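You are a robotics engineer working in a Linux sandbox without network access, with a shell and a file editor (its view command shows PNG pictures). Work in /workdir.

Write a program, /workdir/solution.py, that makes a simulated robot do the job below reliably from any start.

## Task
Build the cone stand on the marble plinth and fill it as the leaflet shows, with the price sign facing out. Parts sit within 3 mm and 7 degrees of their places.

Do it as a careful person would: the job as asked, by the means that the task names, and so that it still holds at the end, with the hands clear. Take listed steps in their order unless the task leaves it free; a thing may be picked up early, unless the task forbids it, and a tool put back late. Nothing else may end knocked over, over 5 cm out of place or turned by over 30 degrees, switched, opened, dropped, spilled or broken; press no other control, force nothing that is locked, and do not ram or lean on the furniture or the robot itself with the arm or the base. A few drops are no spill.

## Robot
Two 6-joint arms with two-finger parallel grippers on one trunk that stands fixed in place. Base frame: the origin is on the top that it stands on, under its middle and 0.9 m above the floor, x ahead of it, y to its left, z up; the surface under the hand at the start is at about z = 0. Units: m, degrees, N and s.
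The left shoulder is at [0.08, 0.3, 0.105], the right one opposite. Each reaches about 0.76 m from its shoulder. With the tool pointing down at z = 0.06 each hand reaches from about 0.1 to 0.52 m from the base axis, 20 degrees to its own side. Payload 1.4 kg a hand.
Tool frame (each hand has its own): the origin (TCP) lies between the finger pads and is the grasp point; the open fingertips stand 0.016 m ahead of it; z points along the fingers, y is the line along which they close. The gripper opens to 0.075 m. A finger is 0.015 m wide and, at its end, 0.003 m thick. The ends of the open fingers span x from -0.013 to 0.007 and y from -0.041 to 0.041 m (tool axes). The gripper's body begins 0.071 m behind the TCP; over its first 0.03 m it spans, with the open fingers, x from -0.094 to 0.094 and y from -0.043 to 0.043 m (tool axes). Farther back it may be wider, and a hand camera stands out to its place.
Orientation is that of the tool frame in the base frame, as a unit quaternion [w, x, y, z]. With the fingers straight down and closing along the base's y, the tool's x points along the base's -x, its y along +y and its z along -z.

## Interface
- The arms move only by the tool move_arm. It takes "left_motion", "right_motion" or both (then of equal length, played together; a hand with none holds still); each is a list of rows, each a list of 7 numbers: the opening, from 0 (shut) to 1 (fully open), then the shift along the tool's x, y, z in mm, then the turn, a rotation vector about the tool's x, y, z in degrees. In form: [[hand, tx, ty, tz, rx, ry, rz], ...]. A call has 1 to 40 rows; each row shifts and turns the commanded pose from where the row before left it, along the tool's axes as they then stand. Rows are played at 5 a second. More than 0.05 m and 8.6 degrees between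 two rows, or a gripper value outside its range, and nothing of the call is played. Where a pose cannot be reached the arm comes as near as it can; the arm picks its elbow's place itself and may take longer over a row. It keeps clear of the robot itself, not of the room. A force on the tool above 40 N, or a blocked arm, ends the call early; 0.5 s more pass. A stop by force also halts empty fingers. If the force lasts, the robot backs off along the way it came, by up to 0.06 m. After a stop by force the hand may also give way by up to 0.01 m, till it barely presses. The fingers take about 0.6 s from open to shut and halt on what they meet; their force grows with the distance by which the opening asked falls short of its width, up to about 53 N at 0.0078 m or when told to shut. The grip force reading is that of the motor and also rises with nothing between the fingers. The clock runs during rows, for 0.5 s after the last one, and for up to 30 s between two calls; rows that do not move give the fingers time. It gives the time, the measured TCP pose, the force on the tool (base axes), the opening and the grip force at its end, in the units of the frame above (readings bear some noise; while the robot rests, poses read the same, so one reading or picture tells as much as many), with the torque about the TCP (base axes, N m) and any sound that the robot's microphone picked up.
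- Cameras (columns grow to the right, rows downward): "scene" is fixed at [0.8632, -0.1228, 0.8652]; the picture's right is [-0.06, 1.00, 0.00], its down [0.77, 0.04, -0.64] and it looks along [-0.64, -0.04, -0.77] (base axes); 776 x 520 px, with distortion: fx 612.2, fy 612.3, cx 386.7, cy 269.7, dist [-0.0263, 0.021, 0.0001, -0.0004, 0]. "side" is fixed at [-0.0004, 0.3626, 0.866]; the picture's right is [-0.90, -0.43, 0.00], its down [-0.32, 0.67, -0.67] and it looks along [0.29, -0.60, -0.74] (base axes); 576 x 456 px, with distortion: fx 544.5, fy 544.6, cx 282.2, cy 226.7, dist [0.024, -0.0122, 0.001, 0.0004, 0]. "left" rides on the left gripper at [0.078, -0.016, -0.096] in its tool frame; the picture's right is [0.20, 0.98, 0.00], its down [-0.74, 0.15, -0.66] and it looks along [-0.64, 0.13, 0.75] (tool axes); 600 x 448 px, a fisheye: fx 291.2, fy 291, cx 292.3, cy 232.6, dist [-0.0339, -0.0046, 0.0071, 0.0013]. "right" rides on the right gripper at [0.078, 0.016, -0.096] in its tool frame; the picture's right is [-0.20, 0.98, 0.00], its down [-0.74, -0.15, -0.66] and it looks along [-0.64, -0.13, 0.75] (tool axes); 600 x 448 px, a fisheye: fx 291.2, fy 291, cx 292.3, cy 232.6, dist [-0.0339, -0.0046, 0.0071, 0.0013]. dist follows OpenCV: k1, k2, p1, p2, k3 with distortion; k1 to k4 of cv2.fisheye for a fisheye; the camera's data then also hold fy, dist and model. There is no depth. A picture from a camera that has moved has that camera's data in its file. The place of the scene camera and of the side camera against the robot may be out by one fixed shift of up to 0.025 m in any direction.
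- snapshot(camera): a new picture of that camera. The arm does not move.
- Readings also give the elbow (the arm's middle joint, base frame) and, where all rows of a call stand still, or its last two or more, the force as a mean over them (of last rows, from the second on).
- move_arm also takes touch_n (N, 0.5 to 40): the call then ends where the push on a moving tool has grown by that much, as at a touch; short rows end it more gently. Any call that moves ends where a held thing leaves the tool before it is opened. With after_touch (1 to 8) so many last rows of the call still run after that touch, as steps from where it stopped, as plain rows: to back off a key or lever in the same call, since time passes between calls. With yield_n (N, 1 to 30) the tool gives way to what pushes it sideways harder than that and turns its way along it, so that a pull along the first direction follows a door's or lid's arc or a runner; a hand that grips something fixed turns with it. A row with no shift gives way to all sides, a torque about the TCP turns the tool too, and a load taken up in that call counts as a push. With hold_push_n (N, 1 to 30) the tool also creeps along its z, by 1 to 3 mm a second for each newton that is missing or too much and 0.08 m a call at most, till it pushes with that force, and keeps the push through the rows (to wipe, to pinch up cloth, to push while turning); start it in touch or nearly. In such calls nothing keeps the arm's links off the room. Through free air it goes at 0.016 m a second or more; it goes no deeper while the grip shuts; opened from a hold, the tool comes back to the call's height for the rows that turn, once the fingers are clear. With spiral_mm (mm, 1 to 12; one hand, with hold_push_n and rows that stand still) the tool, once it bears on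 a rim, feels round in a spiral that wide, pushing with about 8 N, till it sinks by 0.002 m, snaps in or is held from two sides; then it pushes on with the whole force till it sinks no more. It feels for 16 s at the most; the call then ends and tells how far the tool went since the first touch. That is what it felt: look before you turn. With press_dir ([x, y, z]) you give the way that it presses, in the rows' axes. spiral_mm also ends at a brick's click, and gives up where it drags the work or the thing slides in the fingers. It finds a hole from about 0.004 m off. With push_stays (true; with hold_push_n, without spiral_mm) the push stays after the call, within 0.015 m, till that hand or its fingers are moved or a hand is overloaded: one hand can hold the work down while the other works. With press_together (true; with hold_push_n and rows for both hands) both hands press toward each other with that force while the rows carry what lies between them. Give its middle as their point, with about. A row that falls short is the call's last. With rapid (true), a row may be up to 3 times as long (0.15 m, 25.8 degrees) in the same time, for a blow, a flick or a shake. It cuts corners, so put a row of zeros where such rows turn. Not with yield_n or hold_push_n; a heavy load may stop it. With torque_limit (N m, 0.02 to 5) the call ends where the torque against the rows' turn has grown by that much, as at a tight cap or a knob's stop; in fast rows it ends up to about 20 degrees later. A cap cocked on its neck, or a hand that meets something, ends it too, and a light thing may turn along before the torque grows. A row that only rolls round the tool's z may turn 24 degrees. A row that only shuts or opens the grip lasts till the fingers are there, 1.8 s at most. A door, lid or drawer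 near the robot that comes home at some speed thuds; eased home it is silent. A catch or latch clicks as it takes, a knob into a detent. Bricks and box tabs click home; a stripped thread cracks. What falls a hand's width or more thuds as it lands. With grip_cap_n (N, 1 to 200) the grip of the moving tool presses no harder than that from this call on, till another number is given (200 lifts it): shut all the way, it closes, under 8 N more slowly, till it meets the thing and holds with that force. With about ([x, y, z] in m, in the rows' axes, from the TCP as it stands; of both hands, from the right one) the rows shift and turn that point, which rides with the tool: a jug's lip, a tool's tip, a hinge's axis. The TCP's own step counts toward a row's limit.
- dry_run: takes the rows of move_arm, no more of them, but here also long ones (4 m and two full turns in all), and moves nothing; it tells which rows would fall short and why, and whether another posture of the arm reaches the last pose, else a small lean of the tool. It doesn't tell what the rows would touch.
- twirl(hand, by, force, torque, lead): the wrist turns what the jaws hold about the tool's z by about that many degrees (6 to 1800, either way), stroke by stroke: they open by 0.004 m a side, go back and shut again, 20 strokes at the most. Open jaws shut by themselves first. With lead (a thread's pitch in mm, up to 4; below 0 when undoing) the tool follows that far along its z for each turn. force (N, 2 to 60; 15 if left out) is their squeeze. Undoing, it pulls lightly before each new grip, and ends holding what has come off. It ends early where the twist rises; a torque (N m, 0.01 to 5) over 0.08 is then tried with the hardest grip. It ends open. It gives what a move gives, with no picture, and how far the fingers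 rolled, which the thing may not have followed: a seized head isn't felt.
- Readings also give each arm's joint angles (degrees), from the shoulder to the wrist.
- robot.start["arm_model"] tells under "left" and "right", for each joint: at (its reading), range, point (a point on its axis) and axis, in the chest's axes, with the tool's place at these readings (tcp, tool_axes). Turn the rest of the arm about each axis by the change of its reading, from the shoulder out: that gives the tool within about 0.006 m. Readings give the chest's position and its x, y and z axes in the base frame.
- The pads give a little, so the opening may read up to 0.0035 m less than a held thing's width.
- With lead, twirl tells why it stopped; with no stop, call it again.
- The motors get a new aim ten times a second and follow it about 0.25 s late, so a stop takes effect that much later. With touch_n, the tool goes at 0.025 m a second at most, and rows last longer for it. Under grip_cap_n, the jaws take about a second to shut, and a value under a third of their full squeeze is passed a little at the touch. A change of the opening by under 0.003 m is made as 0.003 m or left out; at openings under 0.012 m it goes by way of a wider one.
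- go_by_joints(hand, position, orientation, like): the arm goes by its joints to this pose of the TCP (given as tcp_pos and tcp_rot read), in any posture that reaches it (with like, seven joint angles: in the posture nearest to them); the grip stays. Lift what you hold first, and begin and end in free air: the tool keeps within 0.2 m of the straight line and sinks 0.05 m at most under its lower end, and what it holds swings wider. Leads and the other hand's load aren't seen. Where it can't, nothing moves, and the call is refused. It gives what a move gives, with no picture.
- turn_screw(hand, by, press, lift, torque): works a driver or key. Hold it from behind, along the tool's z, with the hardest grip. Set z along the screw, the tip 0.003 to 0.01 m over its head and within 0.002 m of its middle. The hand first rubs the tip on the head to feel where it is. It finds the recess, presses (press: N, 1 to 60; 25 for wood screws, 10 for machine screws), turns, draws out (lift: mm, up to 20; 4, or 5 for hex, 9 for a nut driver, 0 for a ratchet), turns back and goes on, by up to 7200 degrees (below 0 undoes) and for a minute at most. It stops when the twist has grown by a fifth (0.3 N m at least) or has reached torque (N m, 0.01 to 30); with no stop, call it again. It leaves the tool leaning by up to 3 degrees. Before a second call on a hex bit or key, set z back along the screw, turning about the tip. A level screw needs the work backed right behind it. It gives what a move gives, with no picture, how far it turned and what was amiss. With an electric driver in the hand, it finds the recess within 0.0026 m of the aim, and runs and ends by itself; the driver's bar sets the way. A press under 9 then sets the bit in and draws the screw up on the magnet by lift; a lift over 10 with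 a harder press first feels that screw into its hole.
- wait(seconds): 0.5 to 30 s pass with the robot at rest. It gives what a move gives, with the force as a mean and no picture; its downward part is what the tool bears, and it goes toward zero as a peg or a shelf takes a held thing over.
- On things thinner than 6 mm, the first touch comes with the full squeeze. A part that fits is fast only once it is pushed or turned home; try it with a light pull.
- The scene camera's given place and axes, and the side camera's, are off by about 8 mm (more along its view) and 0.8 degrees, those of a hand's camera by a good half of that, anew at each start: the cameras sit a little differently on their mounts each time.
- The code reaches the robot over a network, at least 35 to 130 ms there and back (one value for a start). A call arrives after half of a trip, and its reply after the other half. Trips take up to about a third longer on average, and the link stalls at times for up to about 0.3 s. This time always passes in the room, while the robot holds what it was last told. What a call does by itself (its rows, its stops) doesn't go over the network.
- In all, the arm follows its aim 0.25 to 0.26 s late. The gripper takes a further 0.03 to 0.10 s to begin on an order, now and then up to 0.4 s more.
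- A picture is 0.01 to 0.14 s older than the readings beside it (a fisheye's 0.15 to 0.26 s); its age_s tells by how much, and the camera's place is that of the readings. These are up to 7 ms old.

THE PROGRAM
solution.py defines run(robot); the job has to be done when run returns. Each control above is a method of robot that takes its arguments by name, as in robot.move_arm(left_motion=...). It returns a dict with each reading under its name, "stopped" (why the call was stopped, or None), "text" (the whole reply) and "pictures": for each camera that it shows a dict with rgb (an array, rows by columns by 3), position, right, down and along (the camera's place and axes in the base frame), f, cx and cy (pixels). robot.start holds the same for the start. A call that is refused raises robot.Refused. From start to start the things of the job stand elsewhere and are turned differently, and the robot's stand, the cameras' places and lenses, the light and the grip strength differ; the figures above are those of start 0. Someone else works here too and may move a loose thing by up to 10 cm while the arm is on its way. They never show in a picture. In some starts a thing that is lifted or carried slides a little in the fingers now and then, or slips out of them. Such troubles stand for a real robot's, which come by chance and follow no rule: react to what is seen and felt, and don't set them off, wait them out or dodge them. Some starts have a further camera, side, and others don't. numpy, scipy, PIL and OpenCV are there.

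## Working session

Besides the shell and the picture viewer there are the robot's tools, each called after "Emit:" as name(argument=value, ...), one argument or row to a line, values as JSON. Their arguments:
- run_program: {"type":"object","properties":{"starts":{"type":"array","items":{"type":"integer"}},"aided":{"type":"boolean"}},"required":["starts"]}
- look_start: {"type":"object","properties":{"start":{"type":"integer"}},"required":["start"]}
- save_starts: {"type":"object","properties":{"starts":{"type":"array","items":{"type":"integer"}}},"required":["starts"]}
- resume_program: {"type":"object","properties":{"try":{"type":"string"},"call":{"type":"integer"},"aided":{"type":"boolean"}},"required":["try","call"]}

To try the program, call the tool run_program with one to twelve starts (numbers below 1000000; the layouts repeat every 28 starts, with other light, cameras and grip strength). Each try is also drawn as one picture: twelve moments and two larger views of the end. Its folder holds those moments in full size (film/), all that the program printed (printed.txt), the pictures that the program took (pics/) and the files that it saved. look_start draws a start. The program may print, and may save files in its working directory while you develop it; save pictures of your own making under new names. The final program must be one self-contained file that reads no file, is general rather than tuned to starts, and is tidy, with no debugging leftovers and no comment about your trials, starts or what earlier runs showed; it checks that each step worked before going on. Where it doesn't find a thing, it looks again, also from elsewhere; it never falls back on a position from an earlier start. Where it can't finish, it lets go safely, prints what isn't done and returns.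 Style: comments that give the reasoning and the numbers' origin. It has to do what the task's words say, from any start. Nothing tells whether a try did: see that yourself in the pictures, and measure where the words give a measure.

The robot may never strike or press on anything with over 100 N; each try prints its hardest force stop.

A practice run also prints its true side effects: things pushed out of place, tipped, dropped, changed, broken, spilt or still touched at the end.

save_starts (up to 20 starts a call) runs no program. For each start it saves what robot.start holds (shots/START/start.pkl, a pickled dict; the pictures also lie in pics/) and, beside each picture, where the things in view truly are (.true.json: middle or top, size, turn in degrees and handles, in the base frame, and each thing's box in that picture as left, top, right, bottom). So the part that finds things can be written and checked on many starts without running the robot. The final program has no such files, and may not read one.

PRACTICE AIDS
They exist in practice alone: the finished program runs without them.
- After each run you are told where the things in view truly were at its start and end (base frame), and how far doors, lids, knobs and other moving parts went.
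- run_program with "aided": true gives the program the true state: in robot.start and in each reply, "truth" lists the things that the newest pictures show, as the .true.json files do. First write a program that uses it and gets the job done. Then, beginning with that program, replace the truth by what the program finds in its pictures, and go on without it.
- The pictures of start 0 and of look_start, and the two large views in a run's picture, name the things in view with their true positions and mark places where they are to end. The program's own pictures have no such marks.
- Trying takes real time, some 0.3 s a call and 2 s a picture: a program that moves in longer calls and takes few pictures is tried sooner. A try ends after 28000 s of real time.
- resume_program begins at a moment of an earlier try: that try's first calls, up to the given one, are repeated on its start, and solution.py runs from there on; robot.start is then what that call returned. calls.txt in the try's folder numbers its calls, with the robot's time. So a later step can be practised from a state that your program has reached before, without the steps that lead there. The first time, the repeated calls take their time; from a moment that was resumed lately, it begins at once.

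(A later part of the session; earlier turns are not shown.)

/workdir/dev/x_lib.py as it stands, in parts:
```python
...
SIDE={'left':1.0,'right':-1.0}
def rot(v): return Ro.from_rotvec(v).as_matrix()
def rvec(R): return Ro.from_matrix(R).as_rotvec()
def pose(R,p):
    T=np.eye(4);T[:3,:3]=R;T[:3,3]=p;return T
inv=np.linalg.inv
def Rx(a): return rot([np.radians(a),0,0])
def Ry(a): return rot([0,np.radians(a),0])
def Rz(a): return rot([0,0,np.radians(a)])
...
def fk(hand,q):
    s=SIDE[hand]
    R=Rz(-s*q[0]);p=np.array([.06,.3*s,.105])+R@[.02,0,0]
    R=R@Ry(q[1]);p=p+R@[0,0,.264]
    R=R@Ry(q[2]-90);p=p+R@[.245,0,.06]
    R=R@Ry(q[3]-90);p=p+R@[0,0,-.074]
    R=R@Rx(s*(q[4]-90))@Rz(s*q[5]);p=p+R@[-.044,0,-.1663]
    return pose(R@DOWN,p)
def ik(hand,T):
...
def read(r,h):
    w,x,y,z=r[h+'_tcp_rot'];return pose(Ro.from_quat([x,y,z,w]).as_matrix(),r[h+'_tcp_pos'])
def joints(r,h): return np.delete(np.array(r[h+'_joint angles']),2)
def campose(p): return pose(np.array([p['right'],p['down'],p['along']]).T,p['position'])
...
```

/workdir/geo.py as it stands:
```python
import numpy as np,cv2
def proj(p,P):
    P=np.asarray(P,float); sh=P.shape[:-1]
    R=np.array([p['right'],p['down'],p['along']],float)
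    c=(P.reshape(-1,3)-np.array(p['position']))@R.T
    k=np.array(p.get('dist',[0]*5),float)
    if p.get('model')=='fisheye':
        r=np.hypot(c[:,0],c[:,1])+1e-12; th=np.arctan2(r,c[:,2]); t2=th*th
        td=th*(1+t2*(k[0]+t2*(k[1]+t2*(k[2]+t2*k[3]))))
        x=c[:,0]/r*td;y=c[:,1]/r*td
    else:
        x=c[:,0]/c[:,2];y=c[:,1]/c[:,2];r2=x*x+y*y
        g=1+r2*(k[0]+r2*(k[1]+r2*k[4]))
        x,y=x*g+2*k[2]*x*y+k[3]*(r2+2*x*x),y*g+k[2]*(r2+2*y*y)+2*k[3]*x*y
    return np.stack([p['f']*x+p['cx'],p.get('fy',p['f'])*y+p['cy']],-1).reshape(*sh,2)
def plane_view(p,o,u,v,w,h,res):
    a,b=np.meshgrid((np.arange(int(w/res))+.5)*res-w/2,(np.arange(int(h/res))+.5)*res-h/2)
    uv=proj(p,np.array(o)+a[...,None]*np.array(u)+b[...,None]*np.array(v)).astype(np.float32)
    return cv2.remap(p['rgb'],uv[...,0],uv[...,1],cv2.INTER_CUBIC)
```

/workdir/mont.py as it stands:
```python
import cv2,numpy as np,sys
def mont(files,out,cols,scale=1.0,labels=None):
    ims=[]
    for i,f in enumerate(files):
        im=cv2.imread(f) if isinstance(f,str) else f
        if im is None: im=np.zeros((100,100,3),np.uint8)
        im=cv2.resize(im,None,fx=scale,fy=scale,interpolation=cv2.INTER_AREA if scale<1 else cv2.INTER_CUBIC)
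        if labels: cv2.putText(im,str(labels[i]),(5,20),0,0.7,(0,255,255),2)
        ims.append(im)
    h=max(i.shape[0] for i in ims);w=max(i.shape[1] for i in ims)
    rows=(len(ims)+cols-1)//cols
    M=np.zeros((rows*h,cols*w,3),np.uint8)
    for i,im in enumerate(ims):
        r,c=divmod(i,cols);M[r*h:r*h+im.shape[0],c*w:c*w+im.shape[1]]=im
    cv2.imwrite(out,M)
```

```bash
cd /workdir; cut -c1-330 runs/005_start18/printed.txt | head -40;  grep -n TEXT runs/005_start18/printed.txt | cut -c1-250; python3 - <<'E'
import pickle
from mont import *
L=pickle.load(open('runs/005_start18/log.pkl','rb'))
print(len(L),[(i,e['tag'],e['cam']) for i,e in enumerate(L) if e['tag']!='P'])
mont([e['pic']['rgb'][...,::-1].copy() for e in L[2:46:3]],'v/m0.png',5,.6)
mont([e['pic']['rgb'][...,::-1].copy() for e in [L[i] for i in (47,48,50,51,59,60)]],'v/m1.png',3,1)
E
```

```text
right hand would fall short: row 1 (row 1: joint 4 at its end (1 is at the shoulder); short by 0.242 m and 0.0 degrees; no clear posture reaches the last pose from here)
{'stopped': None, 'text': 'every row is in reach', 'every row is in reach': '', 'truth': [{'name': 'marble plinth', 'centre': [0.183, -0.022, 0.011], 'size': [0.27, 0.116, 0.022], 'yaw': -87.0, 'tilt': 0, 'foot_top_z': [0.0, 0.022]}, {'name': 'pink upright', 'centre': [0.22, -0.536, 0.054], 'size': [0.056, 0.006, 0.088], 'yaw': 
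every row is in reach
 left t 1.9 p [0.5008 0.2952 0.1208] err [-2.2 -0.9  1.3] [0.1 0.4 0. ] F [0.1, 0.1, 0.6] [0.0, 0.02, 0.01] gap 0.075 0.0
 right t 3.6 p [ 0.2227 -0.6238  0.1348] err [-0.3  1.1 -0.3] [0.1 0.2 0.2] F [0.4, 0.3, 0.5] [0.03, 0.05, 0.01] gap 0.075 0.0
 left t 6.0 p [0.3632 0.4736 0.1649] err [ 3.   0.3 -4.3] [-0.1 -0.2 -0.2] F [1.1, -0.3, -0.5] [-0.02, 0.04, -0.02] gap 0.075 0.0
 right t 8.2 p [ 0.36   -0.475   0.1692] err [-0.2 -1.7  0. ] [-0.1  0.  -0.3] F [2.6, -1.5, 1.2] [0.03, 0.03, 0.03] gap 0.075 0.1
 right t 13.1 p [ 0.18   -0.0471  0.1304] err [2.7 0.7 2.2] [ 0.2 -0.6 -0.5] F [0.3, 0.7, -0.4] [0.0, 0.02, -0.03] gap 0.075 0.0
 right t 17.9 p [ 0.2008 -0.0687  0.1316] err [-2.8 -1.  -2.6] [-0.3  0.1  0.9] F [-0.7, -0.7, -0.9] [0.0, -0.02, 0.04] gap 0.075 0.0
 right t 21.9 p [ 0.171  -0.0558  0.0932] err [0.2 0.6 1.2] [-0.   0.7 -0.8] F [0.1, 0.7, 0.9] [0.01, 0.05, -0.04] gap 0.075 0.1
 right t 25.5 p [ 0.2141 -0.0359  0.0952] err [-0.6 -0.1  0.4] [ 0.1 -1.   0.8] F [-0.9, -0.3, -0.3] [0.05, -0.01, 0.02] gap 0.075 0.1
 right t 27.2 p [ 0.1923 -0.0266  0.1653] err [ 1.4  1.  -3.4] [-0.3  0.6  0.3] F [-0.6, -1.6, -2.1] [-0.01, -0.05, 0.04] gap 0.075 0.1
 right t 29.4 p [ 0.1843 -0.0213  0.1062] err [ 0.2 -1.3  4.4] [ 0.2 -0.  -1.3] F [-0.4, -1.2, -0.4] [-0.02, 0.03, -0.01] gap 0.075 0.1
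 right t 32.0 p [ 0.1942 -0.0288  0.151 ] err [ 0.9  1.8 -1.2] [-0.  -0.   0.8] F [2.4, 2.0, 1.1] [-0.02, -0.03, 0.04] gap 0.075 0.1
 right t 33.9 p [ 0.1985 -0.068   0.1538] err [-2.1  1.2  1.5] [0.3 0.3 0.3] F [1.2, 1.0, 0.9] [0.01, 0.01, 0.0] gap 0.075 0.1
 right t 36.1 p [ 0.1776 -0.0481  0.1132] err [ 2.9 -1.6  1.1] [-0.4 -0.3 -0.8] F [-0.4, 0.1, 0.4] [-0.01, 0.03, 0.0] gap 0.075 0.0
 right t 40.7 p [ 0.2192 -0.0563  0.1068] err [ 0.6 -0.3 -2.4] [ 0.5 -0.2 -0.4] F [1.8, 1.1, 0.4] [-0.04, -0.01, -0.04] gap 0.075 0.0
 right t 45.5 p [ 0.1979 -0.0051  0.1487] err [-2.6  1.2  0.5] [-0.1  0.3  1. ] F [-0.9, -1.1, -0.3] [0.05, -0.05, 0.03] gap 0.075 0.0
 right t 47.0 p [ 0.2098 -0.0772  0.1728] err [ 0.5  0.5 -0.8] [-0.8  0.2 -0.3] F [0.1, 2.5, 0.9] [-0.05, -0.01, -0.05] gap 0.075 0.1
 right t 48.7 p [ 0.2039 -0.0622  0.1757] err [ 0.3 -0.6 -1.9] [ 0.6 -0.1  0.3] F [0.5, -1.6, -0.9] [0.02, 0.01, 0.02] gap 0.075 0.1
 right t 50.6 p [ 0.2134 -0.0456  0.1276] err [-1.2 -1.7  2.6] [-0.1 -0.1 -0.6] F [-0.9, -0.9, -0.2] [-0.04, 0.0, -0.05] gap 0.075 0.1
 right t 52.6 p [ 0.1763 -0.0698  0.1161] err [ 0.9  1.2 -1.2] [-0.2  0.2  0.4] F [0.4, 0.5, 0.6] [-0.05, 0.04, -0.02] gap 0.075 0.0
 right t 56.3 p [ 0.197  -0.0691  0.1659] err [-0.8 -0.3  0.1] [ 0.7 -0.1 -0.6] F [-0.3, -1.3, -1.0] [0.04, 0.0, -0.05] gap 0.075 0.0
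 right t 60.7 p [ 0.2198 -0.063   0.172 ] err [-0.2  1.   0.1] [-0.4 -0.6  0.9] F [-3.2, -0.5, -1.7] [0.05, -0.07, 0.01] gap 0.075 0.0
 right t 63.3 p [ 0.2442 -0.1379  0.1423] err [ 0.2 -0.   2.1] [-0.5  0.2 -0.2] F [0.5, 1.1, -0.3] [0.0, 0.04, -0.01] gap 0.075 0.1
 right t 65.8 p [ 0.2184 -0.0465  0.1563] err [ 0.8 -0.4 -1. ] [ 1.2  0.  -0.4] F [-0.5, -1.1, -0.9] [0.06, -0.04, 0.03] gap 0.075 0.0
 right t 67.3 p [ 0.1983 -0.0248  0.1345] err [-1.3 -0.7 -0.1] [-0.3  0.5  0.1] F [-0.2, 0.0, -1.5] [0.03, 0.03, 0.05] gap 0.075 0.1
 right t 69.5 p [ 0.1726 -0.0103  0.1613] err [ 1.7 -0.4 -1. ] [-0.7 -0.2 -0.1] F [2.2, 4.3, 1.8] [-0.1, 0.02, -0.08] gap 0.075 0.0
 right t 71.6 p [ 0.1588 -0.0784  0.1389] err [-2.8  1.6 -0.2] [-0.2  0.5  0.2] F [0.7, 0.9, 1.5] [-0.04, 0.0, -0.03] gap 0.075 0.1
 right t 76.0 p [ 0.3604 -0.4723  0.1674] err [ 0.2  1.  -1.8] [ 0.9 -0.7  0.4] F [-0.2, 1.5, -0.9] [0.01, -0.02, 0.03] gap 0.075 0.1
 left t 80.2 p [0.2174 0.013  0.1036] err [0.6 0.7 1.6] [-0.1 -0.7  0.1] F [-2.5, 1.0, -1.6] [-0.07, -0.06, -0.01] gap 0.075 0.0
 left t 83.0 p [0.1652 0.017  0.124 ] err [-2.1  0.6 -2.6] [0.7 0.9 0.5] F [0.5, -0.5, -0.4] [0.02, 0.0, 0.03] gap 0.075 0.1
 left t 86.3 p [0.2013 0.0379 0.1487] err [ 1.5 -1.   1.7] [-0.3 -0.6 -0.8] F [1.3, -0.6, -0.6] [0.02, -0.05, 0.01] gap 0.075 0.1
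 left t 87.6 p [0.2092 0.0123 0.1407] err [-0.6  1.   0.5] [-0.4  0.1  0.9] F [-1.5, 0.8, -1.6] [-0.02, -0.01, 0.04] gap 0.075 0.2
 left t 94.4 p [0.2231 0.004  0.16  ] err [ 1.  -0.7  1.3] [-0.3 -0.  -0.1] F [-0.3, 0.0, -0.7] [0.01, 0.0, 0.01] gap 0.075 0.1
 left t 95.9 p [ 0.1809 -0.0091  0.1735] err [-1.1 -0.4 -2.9] [ 0.7  0.3 -0.2] F [1.2, -1.9, 0.9] [-0.03, 0.04, 0.02] gap 0.075 0.0
 left t 102.3 p [0.1926 0.0274 0.1546] err [ 1.1 -0.1  1.3] [-0.1 -0.4 -0.5] F [-0.8, 0.7, -1.3] [-0.04, -0.03, -0.01] gap 0.075 0.0
 left t 103.9 p [0.1819 0.0721 0.133 ] err [-0.6 -0.3  0.3] [0.2 0.2 0.2] F [0.9, -0.5, 0.7] [0.04, 0.04, 0.08] gap 0.075 0.2
 left t 108.0 p [ 0.1629 -0.0095  0.1002] err [-0.1  0.3  1. ] [-0.7 -0.1  0.3] F [0.5, 1.7, -0.7] [0.03, 0.08, 0.0] gap 0.075 0.1
 left t 112.2 p [0.2595 0.0644 0.1571] err [-0.3 -0.5 -0.7] [ 0.3 -0.4 -0.7] F [-1.9, -0.1, -1.0] [0.0, -0.02, -0.04] gap 0.075 0.1
56:   TEXT ['left hand out of reach, approached as far as the arm can: row 4 (row 4: the arm would meet the other arm; short by 0.005 m and 3.0 degrees)']
61:   TEXT ['right hand out of reach, approached as far as the arm can: row 1 (row 1: the arm would meet the other arm; short by 0.002 m and 5.0 degrees)']
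65:   TEXT ['right hand out of reach, approached as far as the arm can: row 1 (row 1: the arm would meet the other arm; short by 0.004 m and 5.0 degrees)']
69:   TEXT ['right hand out of reach, approached as far as the arm can: row 1 (row 1: the arm would meet the other arm; short by 0.004 m and 6.0 degrees)']
73:   TEXT ['right hand out of reach, approached as far as the arm can: row 1 (row 1: the arm would meet the other arm; short by 0.001 m and 6.0 degrees)']
64 [(0, 'park', 'scene'), (1, 'park', 'side'), (46, 'G', 'right'), (47, 'G', 'left'), (48, 'G', 'left'), (49, 'G', 'right'), (50, 'G', 'left'), (51, 'G', 'left'), (52, 'G', 'right'), (53, 'G', 'left'), (54, 'G', 'left'), (55, 'G', 'right'), (56, 'G', 'left'), (57, 'G', 'left'), (58, 'G', 'right'), (59, 'G', 'left'), (60, 'G', 'left'), (61, 'G', 'right'), (62, 'G', 'left'), (63, 'G', 'left')]
```

View /workdir/v/m0.png

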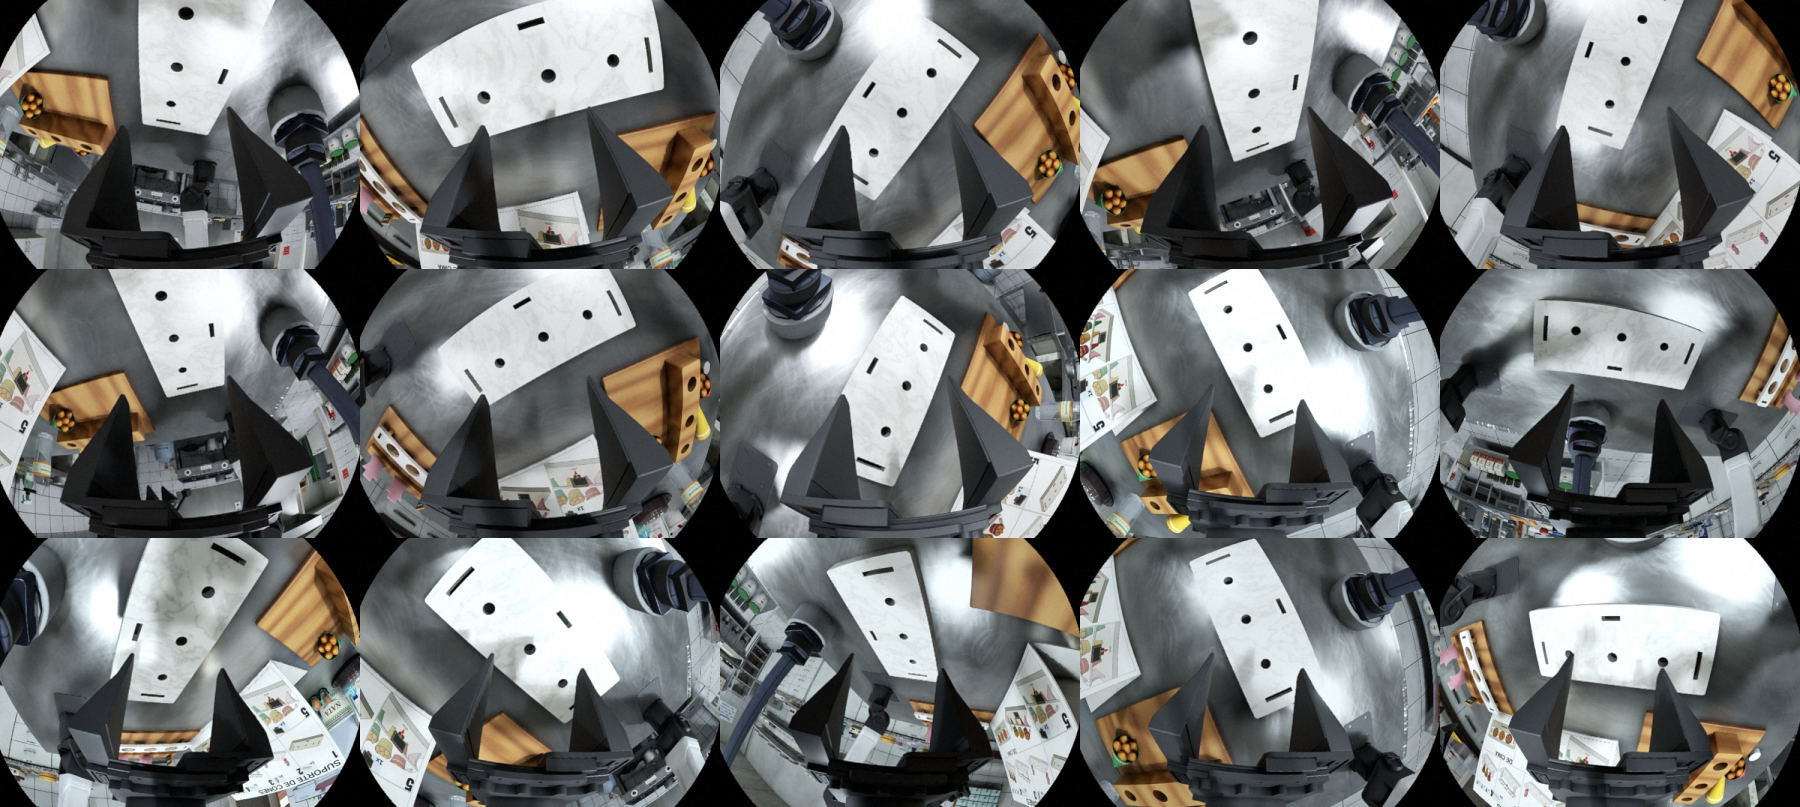

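View /workdir/v/m1.png

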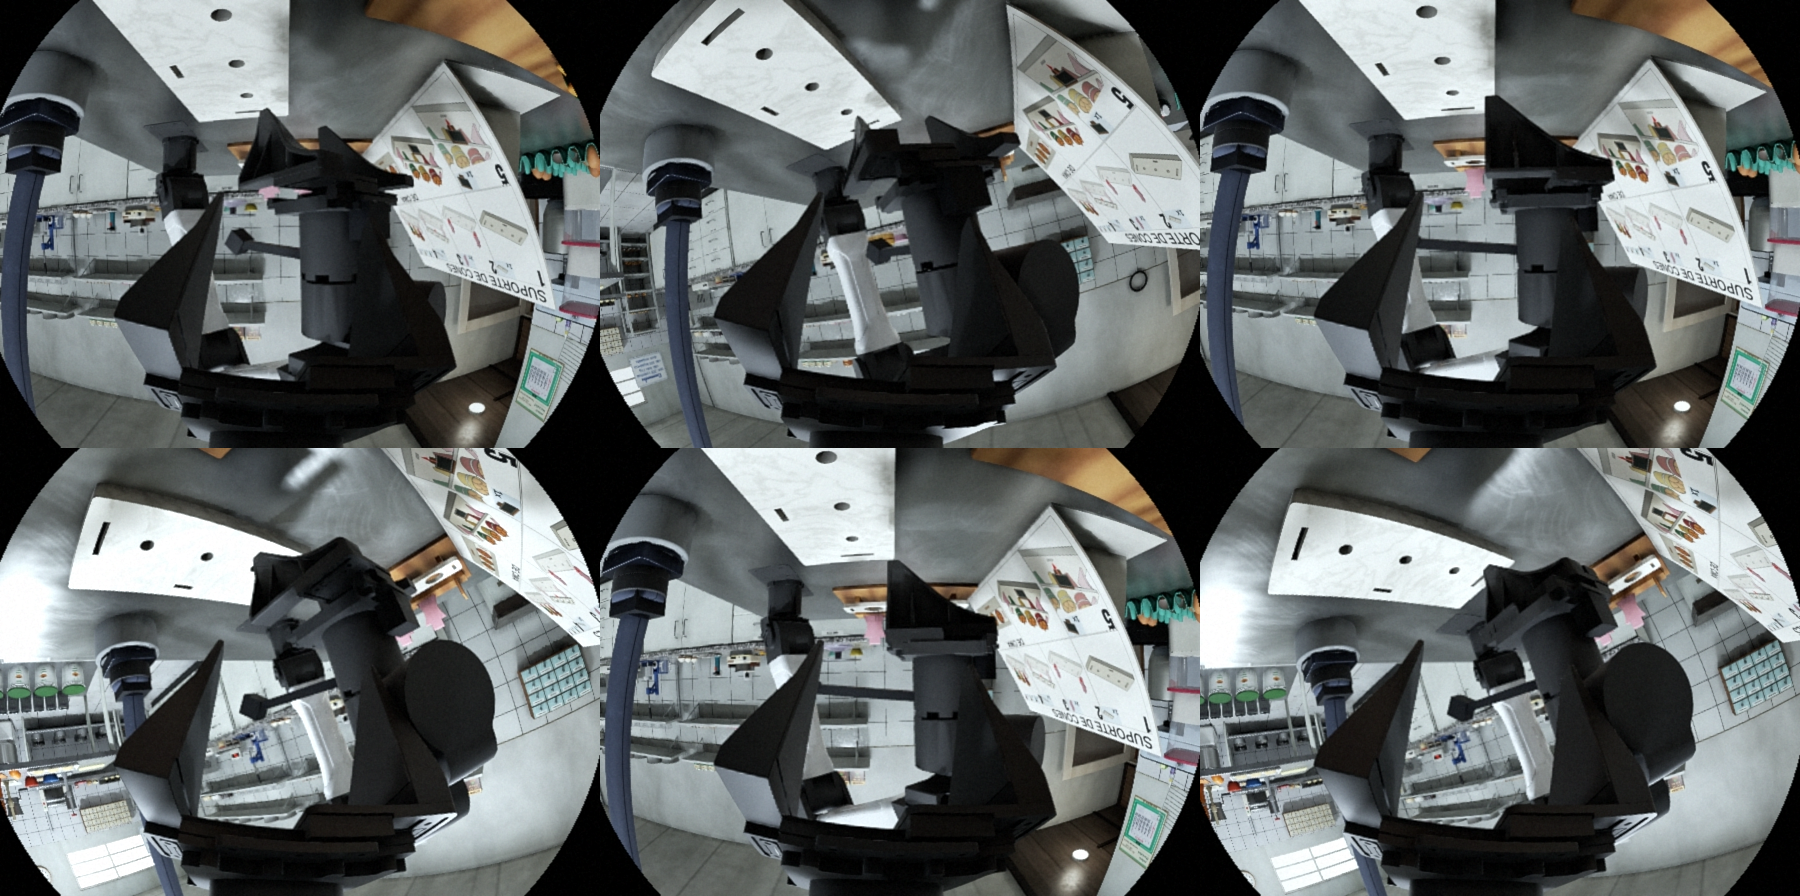

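```bash
cd /workdir; cat > ana.py <<'E'
import sys;sys.path.insert(0,'/workdir/dev')
from x_lib import *
from geo import *
from mont import mont
from scipy.optimize import least_squares
from scipy.ndimage import map_coordinates
def cproj(p,c):
    q=dict(p);q.update(position=[0,0,0],right=[1,0,0],down=[0,1,0],along=[0,0,1]);return proj(q,c)
def app(T,P): return P@T[:3,:3].T+T[:3,3]
def ex(v): return pose(rot(v[3:]),v[:3])
def rect(cx,cy,w,h,n,m,inset=.001):
    a=np.linspace(-w/2+inset,w/2-inset,n);b=np.linspace(-h/2+inset,h/2-inset,m)
    P=np.r_[np.c_[a,a*0-h/2],np.c_[a,a*0+h/2],np.c_[b*0-w/2,b],np.c_[b*0+w/2,b]]+[cx,cy]
    N=np.r_[[[0,-1]]*n,[[0,1]]*n,[[-1,0]]*m,[[1,0]]*m]
    return P,N.astype(float)
def circ(cx,cy,r,n):
    a=np.arange(n)*2*np.pi/n;N=np.c_[np.cos(a),np.sin(a)];return N*r+[cx,cy],N
def stack(outer,holes):
    P=np.vstack([outer[0]]+[h[0] for h in holes]);N=np.vstack([outer[1]]+[-h[1] for h in holes])
    k=np.r_[np.zeros(len(outer[0])),np.ones(len(P)-len(outer[0]))]
    return np.c_[P,P[:,0]*0],np.c_[N,N[:,0]*0],k
def normals(p,T,P,N):
    uv=cproj(p,app(T,P));t=cproj(p,app(T,P+1e-4*np.cross([0,0,1],N)))-uv;o=cproj(p,app(T,P+1e-4*N))-uv
    n=np.c_[-t[:,1],t[:,0]];n/=np.linalg.norm(n,axis=1)[:,None];n*=np.sign((n*o).sum(1))[:,None]
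    return uv,n
def search(L,uv,n,R,thr=6):
    s=np.arange(-R-1,R+1.01,.25)
    X=uv[:,None]+s[None,:,None]*n[:,None]
    v=map_coordinates(L,[X[...,1],X[...,0]],order=3,cval=0,prefilter=False)
    g=v[:,:-4]-v[:,4:];s=s[2:-2]
    i=np.argmax(g*np.exp(-(s/R)**2*.5),1).clip(1,len(s)-2);r=np.arange(len(i))
    for _ in range(4): i=(i+np.where(g[r,i+1]>g[r,i],1,np.where(g[r,i-1]>g[r,i],-1,0))).clip(1,len(s)-2)
    a,b,c=g[r,i-1],g[r,i],g[r,i+1]
    d=s[i]+.25*np.clip(.5*(a-c)/(a-2*b+c-1e-9),-1,1)
    ok=(b>thr)&(uv[:,0]>4)&(uv[:,0]<595)&(uv[:,1]>4)&(uv[:,1]<443)
    return uv+d[:,None]*n,ok
def lum(p): return p['rgb'].astype(float).min(2)
def init(p,T,P,N,k,rng=36):
    L=cv2.GaussianBlur(lum(p),(0,0),1.5);best=(-1e9,)
    G=np.arange(-rng,rng+1,2.5)/291
    for rz in np.radians(np.arange(-6,6.1,2)):
      for sc in (.96,1,1.04):
        for a in G:
            Rs=Ro.from_rotvec(np.c_[G*0+a,G,G*0+rz]).as_matrix()
            def val(Q):
                c=app(T,Q);c=c+(sc-1)*c.mean(0)
                uv=cproj(p,np.einsum('kij,nj->kni',Rs,c));x=np.rint(uv).astype(int)
                ok=(x[...,0]>=0)&(x[...,0]<600)&(x[...,1]>=0)&(x[...,1]<448)
                return L[x[...,1].clip(0,447),x[...,0].clip(0,599)],ok
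            (i,o1),(o,o2)=val(P-.003*N),val(P+.003*N)
            s=(np.tanh((i-o)/50)*o1*o2).sum(1);j=s.argmax()
            if s[j]>best[0]:
                T2=T.copy();T2[:3,3]+=(sc-1)*app(T,P).mean(0);best=(s[j],pose(Rs[j],[0,0,0])@T2)
    return best[1]
def refine(p,T,P,N,Rs=(8,5,3,2,2)):
    L=lum(p)
    for R in Rs:
        uv,n=normals(p,T,P,N);m,ok=search(L,uv,n,R)
        f=lambda v:((cproj(p,app(T@ex(v),P[ok]))-m[ok])*n[ok]).sum(1)
        r=least_squares(f,np.zeros(6),loss='cauchy',f_scale=R/6,x_scale=[.001]*3+[.01]*3);T=T@ex(r.x)
    return T,m,n,ok,r.fun
def plinth(g):
    xs,ys,sw,sl,hx,hy,hr,gy,gl,gw,W,H=g
    return stack(rect(0,0,W,H,30,12,.008),[rect(-xs,ys,sw,sl,2,8,.002),rect(xs,ys,sw,sl,2,8,.002),circ(-hx,hy,hr,12),circ(0,hy,hr,12),circ(hx,hy,hr,12),rect(0,gy,gl,gw,6,2,.002)])
def ba(obs,model,g,fixed,iters=3):
    g=np.array(g,float);free=[i for i in range(len(g)) if i not in fixed]
    for it in range(iters):
        P,N,k=model(g);H=0;b=0
        for o in obs:
            o['T'],m,n,ok,res=refine(o['pic'],o['T'],P,N,(4,2) if it==0 else (2,))
            def f(v):
                gg=g.copy();gg[free]+=v[6:];return ((cproj(o['pic'],app(o['T']@ex(v[:6]),model(gg)[0][ok]))-m[ok])*n[ok]).sum(1)
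            v=np.zeros(6+len(free));r=f(v);J=np.array([(f(v+1e-6*e)-r)/1e-6 for e in np.eye(len(v))]).T
            w=1/(1+(r/(1. if it==0 else .4))**2);A=J.T@(J*w[:,None]);c=J.T@(w*r)
            K=A[6:,:6]@inv(A[:6,:6]);H=H+A[6:,6:]-K@A[:6,6:];b=b+c[6:]-K@c[:6];o['res']=np.median(np.abs(r));o['n']=(np.abs(r)<.7).sum()
        g[free]-=np.linalg.solve(H+np.eye(len(free))*1e3,b)
        print(np.round(g*1000,2),np.median([o['res'] for o in obs]))
    return g
E
cat > a1.py <<'E'
from ana import *
L=pickle.load(open('runs/005_start18/log.pkl','rb'))
W=pose(Rz(-87),[.183,-.022,.022])
g=np.array([115,8,7,32,65,8,6,-38,22,7,270,116])/1000
P,N,k=plinth(g);ims=[]
for e in [L[5],L[8],L[20],L[44]]:
    p=e['pic'];T=init(p,inv(campose(p))@W,P[k==0],N[k==0],k[k==0]);T,m,n,ok,res=refine(p,T,P[k==0],N[k==0])
    q=dict(p);C=inv(T);q.update(position=C[:3,3],right=C[:3,0],down=C[:3,1],along=C[:3,2])
    im=plane_view(q,[0,0,0],[1,0,0],[0,-1,0],.3,.14,1/3000)[...,::-1].copy()
    for x in P: cv2.circle(im,(int((x[0]+.15)*3000),int((.07-x[1])*3000)),1,(0,0,255),-1)
    ims.append(im);print(np.median(np.abs(res)))
mont(ims,'v/m0.png',2,1)
E
time python3 a1.py
```

```text
0.0790708919547787
0.07342687164783848
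0.06383639648852289
0.100344109546307
real	0m3.277s
user	0m3.190s
sys	0m0.308s
```

View /workdir/v/m0.png

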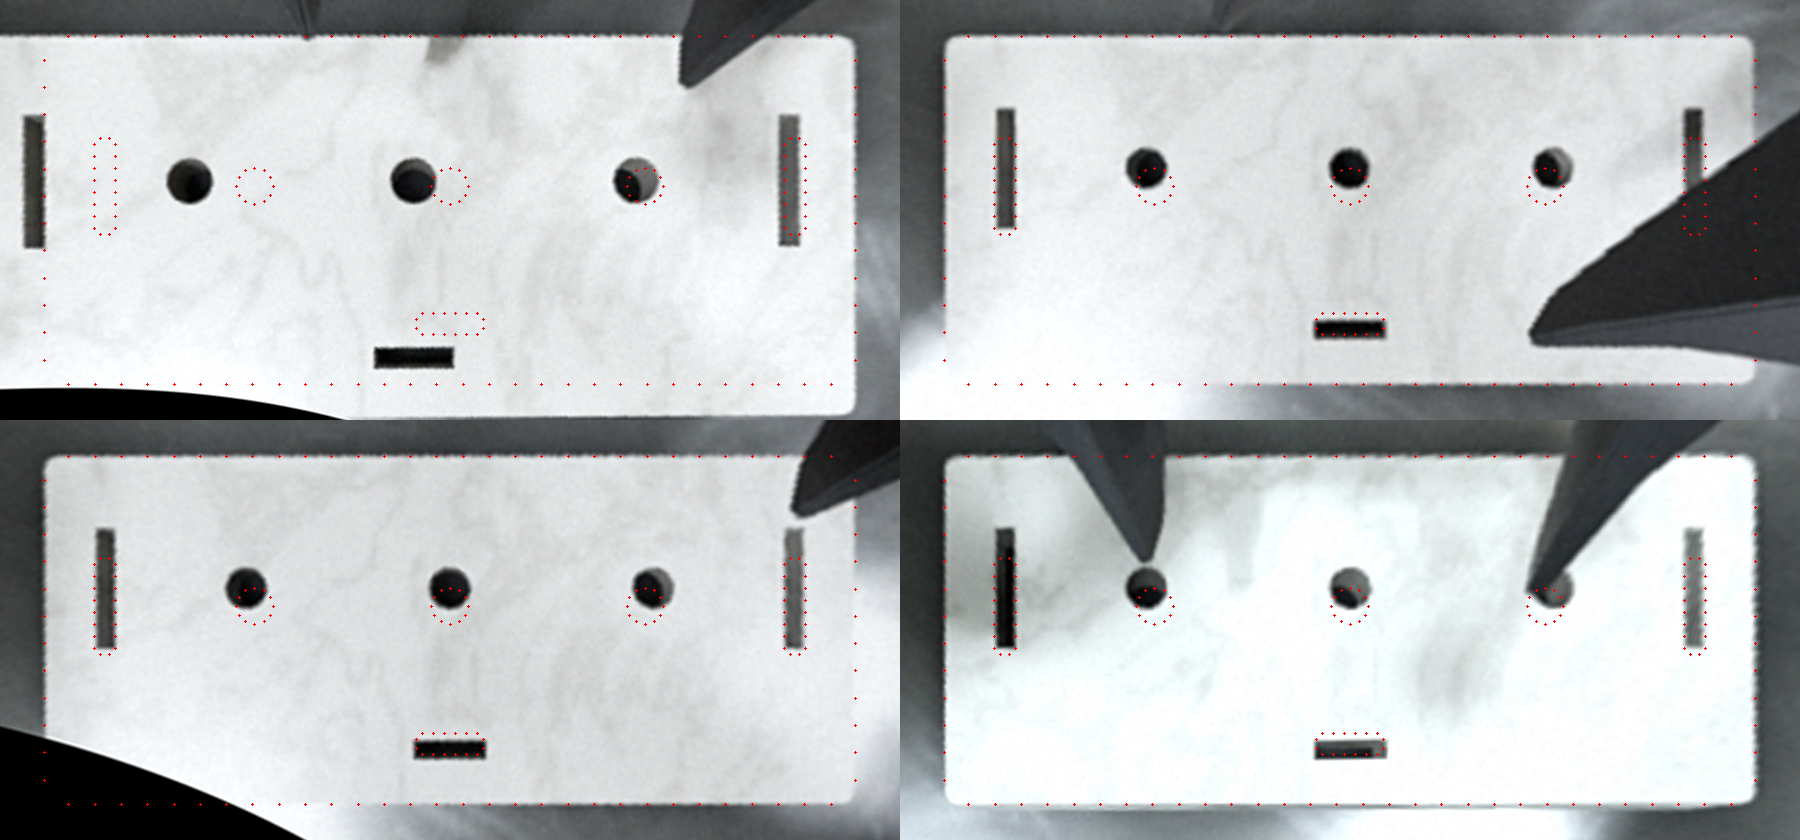

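```bash
cd /workdir; cat > a2.py <<'E'
from ana import *
L=pickle.load(open('runs/005_start18/log.pkl','rb'))
W=pose(Rz(-87),[.183,-.022,.022])
g=np.array([115,14,6.6,40.5,68,14,7,-40,24.5,6.6,270,116])/1000
P,N,k=plinth(g);obs=[]
for e in L[2:46]:
    p=e['pic'];T=init(p,inv(campose(p))@W,P,N,k);T,m,n,ok,res=refine(p,T,P,N)
    obs.append(dict(pic=p,T=T,e=e))
g=ba(obs,plinth,g,[10],3)
out=[]
for o in obs:
    C=W@inv(o['T']);R=campose(o['pic']);h=o['e']['cam']
    print(h,o['n'],'%.2f'%o['res'],np.round(joints(o['e']['r'],h)),np.round((C[:3,3]-R[:3,3])*1000,1),np.round(np.degrees(rvec(C[:3,:3]@R[:3,:3].T)),2))
    out.append(dict(h=h,q=joints(o['e']['r'],h),tcp=read(o['e']['r'],h),C=C,R=R,n=o['n'],cmd=o['e']['cmd'][h],T=o['T']))
pickle.dump(out,open('cal18.pkl','wb'))
E
time python3 a2.py
```

```text
[114.8   13.91   6.18  40.1   67.88  13.94   6.77 -39.96  23.99   6.1  270.   116.19] 0.19208599937390822
[114.8   13.89   6.17  40.06  67.88  13.94   6.76 -39.97  23.96   6.08 270.   116.21] 0.09777784748731042
[114.8   13.89   6.17  40.05  67.88  13.94   6.75 -39.97  23.96   6.08 270.   116.21] 0.0971341637645474
right 124 0.15 [ 66. -12. 115.  54.  83. -40.] [14.1 12.4 -6.4] [-2.58 -3.01  4.64]
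right 135 0.07 [ 38.  -5. 113.  66.  70.  68.] [ -1.3  -5.8 -20.5] [-1.56 -2.57  4.93]
right 139 0.17 [ 66.  -7. 118.  52.  88. -11.] [18.5  5.3 -9.6] [-2.53 -2.27  4.92]
right 157 0.12 [48. 14. 98. 71. 80. 56.] [  5.   -9.7 -17.8] [-1.25 -1.67  5.45]
right 143 0.11 [43.  7. 96. 80. 65. 75.] [ -3.2  -6.2 -20.2] [-0.56 -2.46  5.04]
right 163 0.10 [57. 16. 92. 76. 86. 51.] [ 10.5  -9.7 -17.3] [-1.59 -1.36  5.18]
right 151 0.08 [ 40.   1. 108.  69.  60.  85.] [ -6.1  -3.6 -20.9] [-0.85 -2.79  4.7 ]
right 124 0.12 [ 36. -16. 119.  68.  66. 114.] [-11.7  -0.2 -19.9] [-1.82 -2.93  4.86]
right 136 0.08 [ 40. -14. 130.  48.  63.  84.] [ -1.6  -2.9 -23.5] [-1.87 -3.51  3.9 ]
right 139 0.15 [ 48.  13.  96.  74.  63. -47.] [ 11.   11.2 -11.7] [-0.03 -1.9   4.59]
right 149 0.09 [46. 16. 88. 85. 68. 84.] [ -5.4  -7.3 -18.5] [-0.28 -2.17  5.26]
right 145 0.09 [ 31.  -2. 105.  77.  62.  65.] [ -2.5  -3.4 -19.8] [-0.94 -2.4   4.75]
right 125 0.08 [ 41.  -7. 104.  79.  74. 102.] [ -7.5  -5.4 -19.9] [-1.82 -2.33  4.95]
right 146 0.08 [42. 10. 98. 76. 74. 69.] [  0.6  -8.9 -18.6] [-0.91 -1.8   5.03]
right 155 0.13 [ 37. -12. 126.  52.  59.  50.] [  3.4  -1.7 -21.7] [-1.42 -3.44  4.08]
right 125 0.15 [ 54.  -5. 100.  71.  74. -30.] [ 14.5   9.1 -10.3] [-1.52 -2.46  4.78]
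right 150 0.10 [36.  5. 95. 83. 68. 67.] [ -3.3  -5.9 -19. ] [-0.7  -2.36  5.32]
right 164 0.11 [ 13.   9. 106.  80.  44.  -6.] [  4.4   4.3 -17.4] [ 0.49 -3.52  3.64]
right 152 0.07 [42. 10. 90. 82. 74. 62.] [  2.4  -7.9 -18.6] [-0.98 -1.84  5.01]
right 161 0.08 [54. 14. 87. 82. 87. 66.] [  6.1 -10.8 -17.4] [-1.75 -1.31  5.29]
right 157 0.08 [ 54.  -2. 102.  73.  78. 103.] [ -3.5  -6.6 -22. ] [-2.39 -2.72  5.01]
right 158 0.10 [ 28. -31. 144.  44.  46.  83.] [ -3.    4.9 -23.5] [-1.76 -4.22  2.87]
left 141 0.08 [ 43.  12. 103.  66.  67.  77.] [-4.9 -0.9  7.4] [ 0.19 -1.23 -2.74]
left 158 0.10 [ 58.   5. 101.  65.  77.  30.] [-4.4 10.1  2.6] [ 0.99 -1.3  -2.68]
left 155 0.10 [ 41. -10. 117.  61.  66. 101.] [-7.7 -4.6  6.5] [ 0.94 -1.77 -2.88]
left 143 0.08 [ 46.   6. 101.  72.  71.  95.] [-4.9 -3.8  6.4] [ 0.74 -0.93 -2.59]
left 172 0.11 [ 64.  14.  80.  85.  82. -90.] [14.9  1.4  4.2] [ 1.16 -0.23 -3.06]
left 171 0.08 [ 76.   8.  85.  83.  89. -98.] [14.6 -2.4  3.4] [ 1.82 -0.15 -3.03]
left 153 0.08 [ 41.  -1. 108.  64.  59.  65.] [-7.4  2.2  6.2] [ 0.32 -1.65 -2.63]
left 148 0.09 [ 28. -18. 135.  45.  46.  60.] [-7.5  3.4  5.3] [ 0.37 -2.11 -1.96]
left 147 0.14 [ 77.  13.  96.  62. 101.   2.] [ 3.  13.8  3.1] [ 2.13 -0.76 -2.94]
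left 157 0.13 [25. 18. 91. 84. 52. 47.] [-5.5  1.8 10.6] [-0.91 -2.06 -2.31]
left 161 0.11 [48. 17. 94. 70. 67. 49.] [-4.9  4.8  6.2] [ 0.24 -1.12 -2.67]
left 139 0.10 [54. 20. 90. 75. 75. 98.] [-3.5 -5.1  4.9] [ 0.53 -0.82 -2.87]
left 151 0.13 [ 67.  10. 101.  54.  87.   2.] [ 2.4 15.4  2.2] [ 1.53 -0.89 -2.64]
left 156 0.08 [ 52.   1. 111.  56.  73.  75.] [-8.6  1.5  3.7] [ 1.06 -1.41 -3.02]
left 172 0.15 [ 45.  12.  89.  81.  61. -66.] [10.1 10.5  1.5] [-0.47 -1.1  -2.51]
left 141 0.08 [ 44. -19. 133.  47.  70. 111.] [-6.3 -5.2  4.9] [ 1.39 -1.65 -2.83]
left 147 0.09 [48. 14. 93. 74. 69. 80.] [-4.5 -1.7  6.6] [ 0.35 -1.   -2.7 ]
left 159 0.09 [ 31.  -5. 123.  57.  53.  95.] [-4.4 -3.4  9.6] [ 0.21 -1.9  -2.53]
left 164 0.08 [41. 24. 85. 78. 64. 45.] [-4.2  3.9  7.9] [-0.36 -1.35 -2.44]
left 161 0.09 [51. 32. 77. 81. 73. 50.] [-3.2  2.9  7.2] [-0.2  -0.63 -2.79]
left 162 0.11 [ 55.   6. 103.  63.  71.  47.] [-5.7  7.4  3.3] [ 0.68 -1.39 -2.63]
left 176 0.12 [ 49.   0. 109.  64.  64. -32.] [ 4.9 13.9  1.3] [ 0.03 -1.34 -2.73]
real	0m38.600s
user	0m37.656s
sys	0m0.135s
```

```bash
cd /workdir; cat > a3.py <<'E'
from ana import *
O=pickle.load(open('cal18.pkl','rb'))
def frames(hand,q):
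    s=SIDE[hand];F=[]
    p=np.array([.06,.3*s,.105]);F.append((p,np.array([0,0,-s])))
    R=Rz(-s*q[0]);p=p+R@[.02,0,0];F.append((p,R[:,1]))
    R=R@Ry(q[1]);p=p+R@[0,0,.264];F.append((p,R[:,1]))
    R=R@Ry(q[2]-90);p=p+R@[.245,0,.06];F.append((p,R[:,1]))
    R=R@Ry(q[3]-90);p=p+R@[0,0,-.074];F.append((p,s*R[:,0]))
    R=R@Rx(s*(q[4]-90));F.append((p,s*R[:,2]));c=p+R@[0,0,-.06]
    return F,c
def grav(hand,q):
    F,c=frames(hand,q);P=[f[0] for f in F]
    M=[(1,1.2,(P[1]+P[2])/2),(2,1.0,(P[2]+P[3])/2),(3,.4,P[4]),(5,.9,c)]
    return np.array([sum(np.cross(x-p,[0,0,-9.8*m])@a for j,m,x in M if j>=i) for i,(p,a) in enumerate(F)])
def fit(h,use,verbose=True):
    D=[o for o in O if o['h']==h]
    Q=[ik(h,o['tcp']) for o in D];G=[grav(h,q) for q in Q];Mo=[inv(o['tcp'])@o['R'] for o in D];S=[np.tanh((ik(h,o['cmd'])-q)/.1) for o,q in zip(D,Q)]
    dirs=[np.sign(Q[i]-Q[i-1]) if i else np.zeros(6) for i in range(len(Q))]
    names=['off']*6+['comp']*6+['mount']*6+['base']*6+['back']*6+['scale']*6+['quad']*6
    sig=np.array([3]*6+[1]*6+[4,4,4,.5,.5,.5]+[2,2,2,.5,.5,.5]+[.5]*6+[1]*6+[1]*6)*np.array([n in use for n in names])
    def res(v,raw=False):
        x=v*sig;r=[]
        for o,q,g,m,d in zip(D,Q,G,Mo,dirs):
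            sc=np.array([.001]*3+[np.pi/180]*3)
            q0=np.radians(q-[45,0,100,70,75,0])
            C=ex(x[18:24]*sc)@fk(h,q+x[:6]+x[6:12]*g+x[24:30]*d+x[30:36]*np.sin(q0)+x[36:42]*(np.cos(q0)-1))@m@ex(x[12:18]*sc)
            r.append(np.r_[(o['C'][:3,3]-C[:3,3])*1000,np.degrees(rvec(o['C'][:3,:3]@C[:3,:3].T))])
        r=np.array(r)
        return r if raw else np.r_[(r/[.5,.5,.5,.15,.15,.15]).ravel(),v]
    r=least_squares(res,np.zeros(len(sig)));x=r.x*sig
    print(h,use,'rms',res(r.x,True).std(0).round(2))
    for n in use: print('    ',n,x[np.array(names)==n].round(2))
    return res(r.x,True)
if __name__=='__main__':
  for h in SIDE:
    fit(h,['off','mount']);fit(h,['off','comp','mount']);fit(h,['off','comp','mount','base']);fit(h,['off','comp','mount','base','back']);fit(h,['off','comp','mount','base','back','scale','quad'])
E
time python3 a3.py
```

```text
left ['off', 'mount'] rms [1.24 1.   1.09 0.26 0.21 0.23]
     off [-0.43  0.77 -0.75  0.99  0.7  -3.41]
     mount [ -1.26  -4.73 -10.9   -0.29  -0.28   0.03]
left ['off', 'comp', 'mount'] rms [0.84 0.62 0.88 0.18 0.16 0.23]
     off [-0.48 -0.06 -9.13  1.4   0.74 -3.45]
     comp [-0.    0.15  1.77  0.03 -0.31 -0.  ]
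     mount [-1.18 -5.54 -9.5  -0.34 -0.26  0.02]
left ['off', 'comp', 'mount', 'base'] rms [0.67 0.36 0.24 0.1  0.13 0.16]
     off [-1.32 -0.15  0.65  0.24 -0.39 -3.31]
     comp [ 0.    0.05  0.05  0.9   0.18 -0.  ]
     mount [ -1.38  -3.67 -11.59  -0.28  -0.19   0.08]
     base [ 2.73 -0.34 -2.71  0.47 -1.14 -0.86]
left ['off', 'comp', 'mount', 'base', 'back'] rms [0.47 0.39 0.19 0.08 0.13 0.08]
     off [-1.22  0.24  0.36  0.32 -0.39 -3.27]
     comp [-0.    0.05  0.07  0.73  0.58  0.  ]
     mount [ -1.35  -3.64 -11.89  -0.31  -0.22   0.04]
     base [ 2.77 -0.27 -2.15  0.24 -1.26 -0.87]
     back [-0.11 -0.03  0.   -0.02  0.   -0.08]
left ['off', 'comp', 'mount', 'base', 'back', 'scale', 'quad'] rms [0.43 0.36 0.21 0.08 0.12 0.08]
     off [-1.24  0.47  0.32  0.21 -0.33 -3.28]
     comp [ 0.   -0.02  0.12  0.97  0.28  0.  ]
     mount [ -1.34  -3.38 -12.08  -0.31  -0.19   0.06]
     base [ 2.68 -0.57 -2.19  0.26 -1.23 -0.86]
     back [-0.11 -0.02  0.01 -0.01  0.   -0.08]
     scale [-0.03  0.27 -0.1   0.29 -0.18  0.06]
     quad [-0.02 -0.66  0.62  0.    0.81  0.05]
right ['off', 'mount'] rms [1.34 1.16 1.29 0.28 0.17 0.23]
     off [ 0.16  1.31 -1.17  1.06  2.08 -5.18]
     mount [ 0.21 -3.84 14.17 -0.35  0.42  0.16]
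right ['off', 'comp', 'mount'] rms [1.12 0.8  0.79 0.16 0.15 0.23]
     off [ 0.18  0.91 -9.74  1.4   2.28 -5.17]
     comp [-0.    0.1   1.81 -0.38 -0.86 -0.  ]
     mount [-0.27 -4.45 15.26 -0.33  0.36  0.16]
right ['off', 'comp', 'mount', 'base'] rms [0.68 0.31 0.24 0.09 0.14 0.16]
     off [-0.96 -0.06  0.1   0.58  1.29 -5.25]
     comp [-0.    0.08  0.16  0.71 -0.03 -0.  ]
     mount [-0.19 -1.78 13.1  -0.4   0.32  0.13]
     base [ 2.4   3.78 -2.07 -0.16 -0.99  1.01]
right ['off', 'comp', 'mount', 'base', 'back'] rms [0.54 0.27 0.24 0.07 0.12 0.09]
     off [-0.99  0.01  0.21  0.63  1.24 -5.27]
     comp [-0.    0.08  0.12  0.61 -0.05  0.  ]
     mount [-0.13 -1.29 12.59 -0.4   0.36  0.14]
     base [ 2.35  3.78 -3.   -0.18 -1.05  0.99]
     back [-0.11 -0.04 -0.01 -0.04 -0.02 -0.07]
right ['off', 'comp', 'mount', 'base', 'back', 'scale', 'quad'] rms [0.51 0.26 0.24 0.08 0.12 0.1 ]
     off [-0.94 -0.23  0.24  0.62  1.26 -5.27]
     comp [-0.    0.15  0.11  0.61 -0.11  0.  ]
     mount [-0.06 -1.28 12.64 -0.4   0.36  0.14]
     base [ 2.28  3.58 -2.84 -0.18 -1.04  0.96]
     back [-0.11 -0.04 -0.01 -0.04 -0.02 -0.07]
     scale [-0.1  -0.46  0.11  0.04 -0.06  0.1 ]
     quad [ 0.18 -0.03  0.16  0.39  0.18  0.08]
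real	0m10.473s
user	0m15.799s
sys	0m0.154s
```

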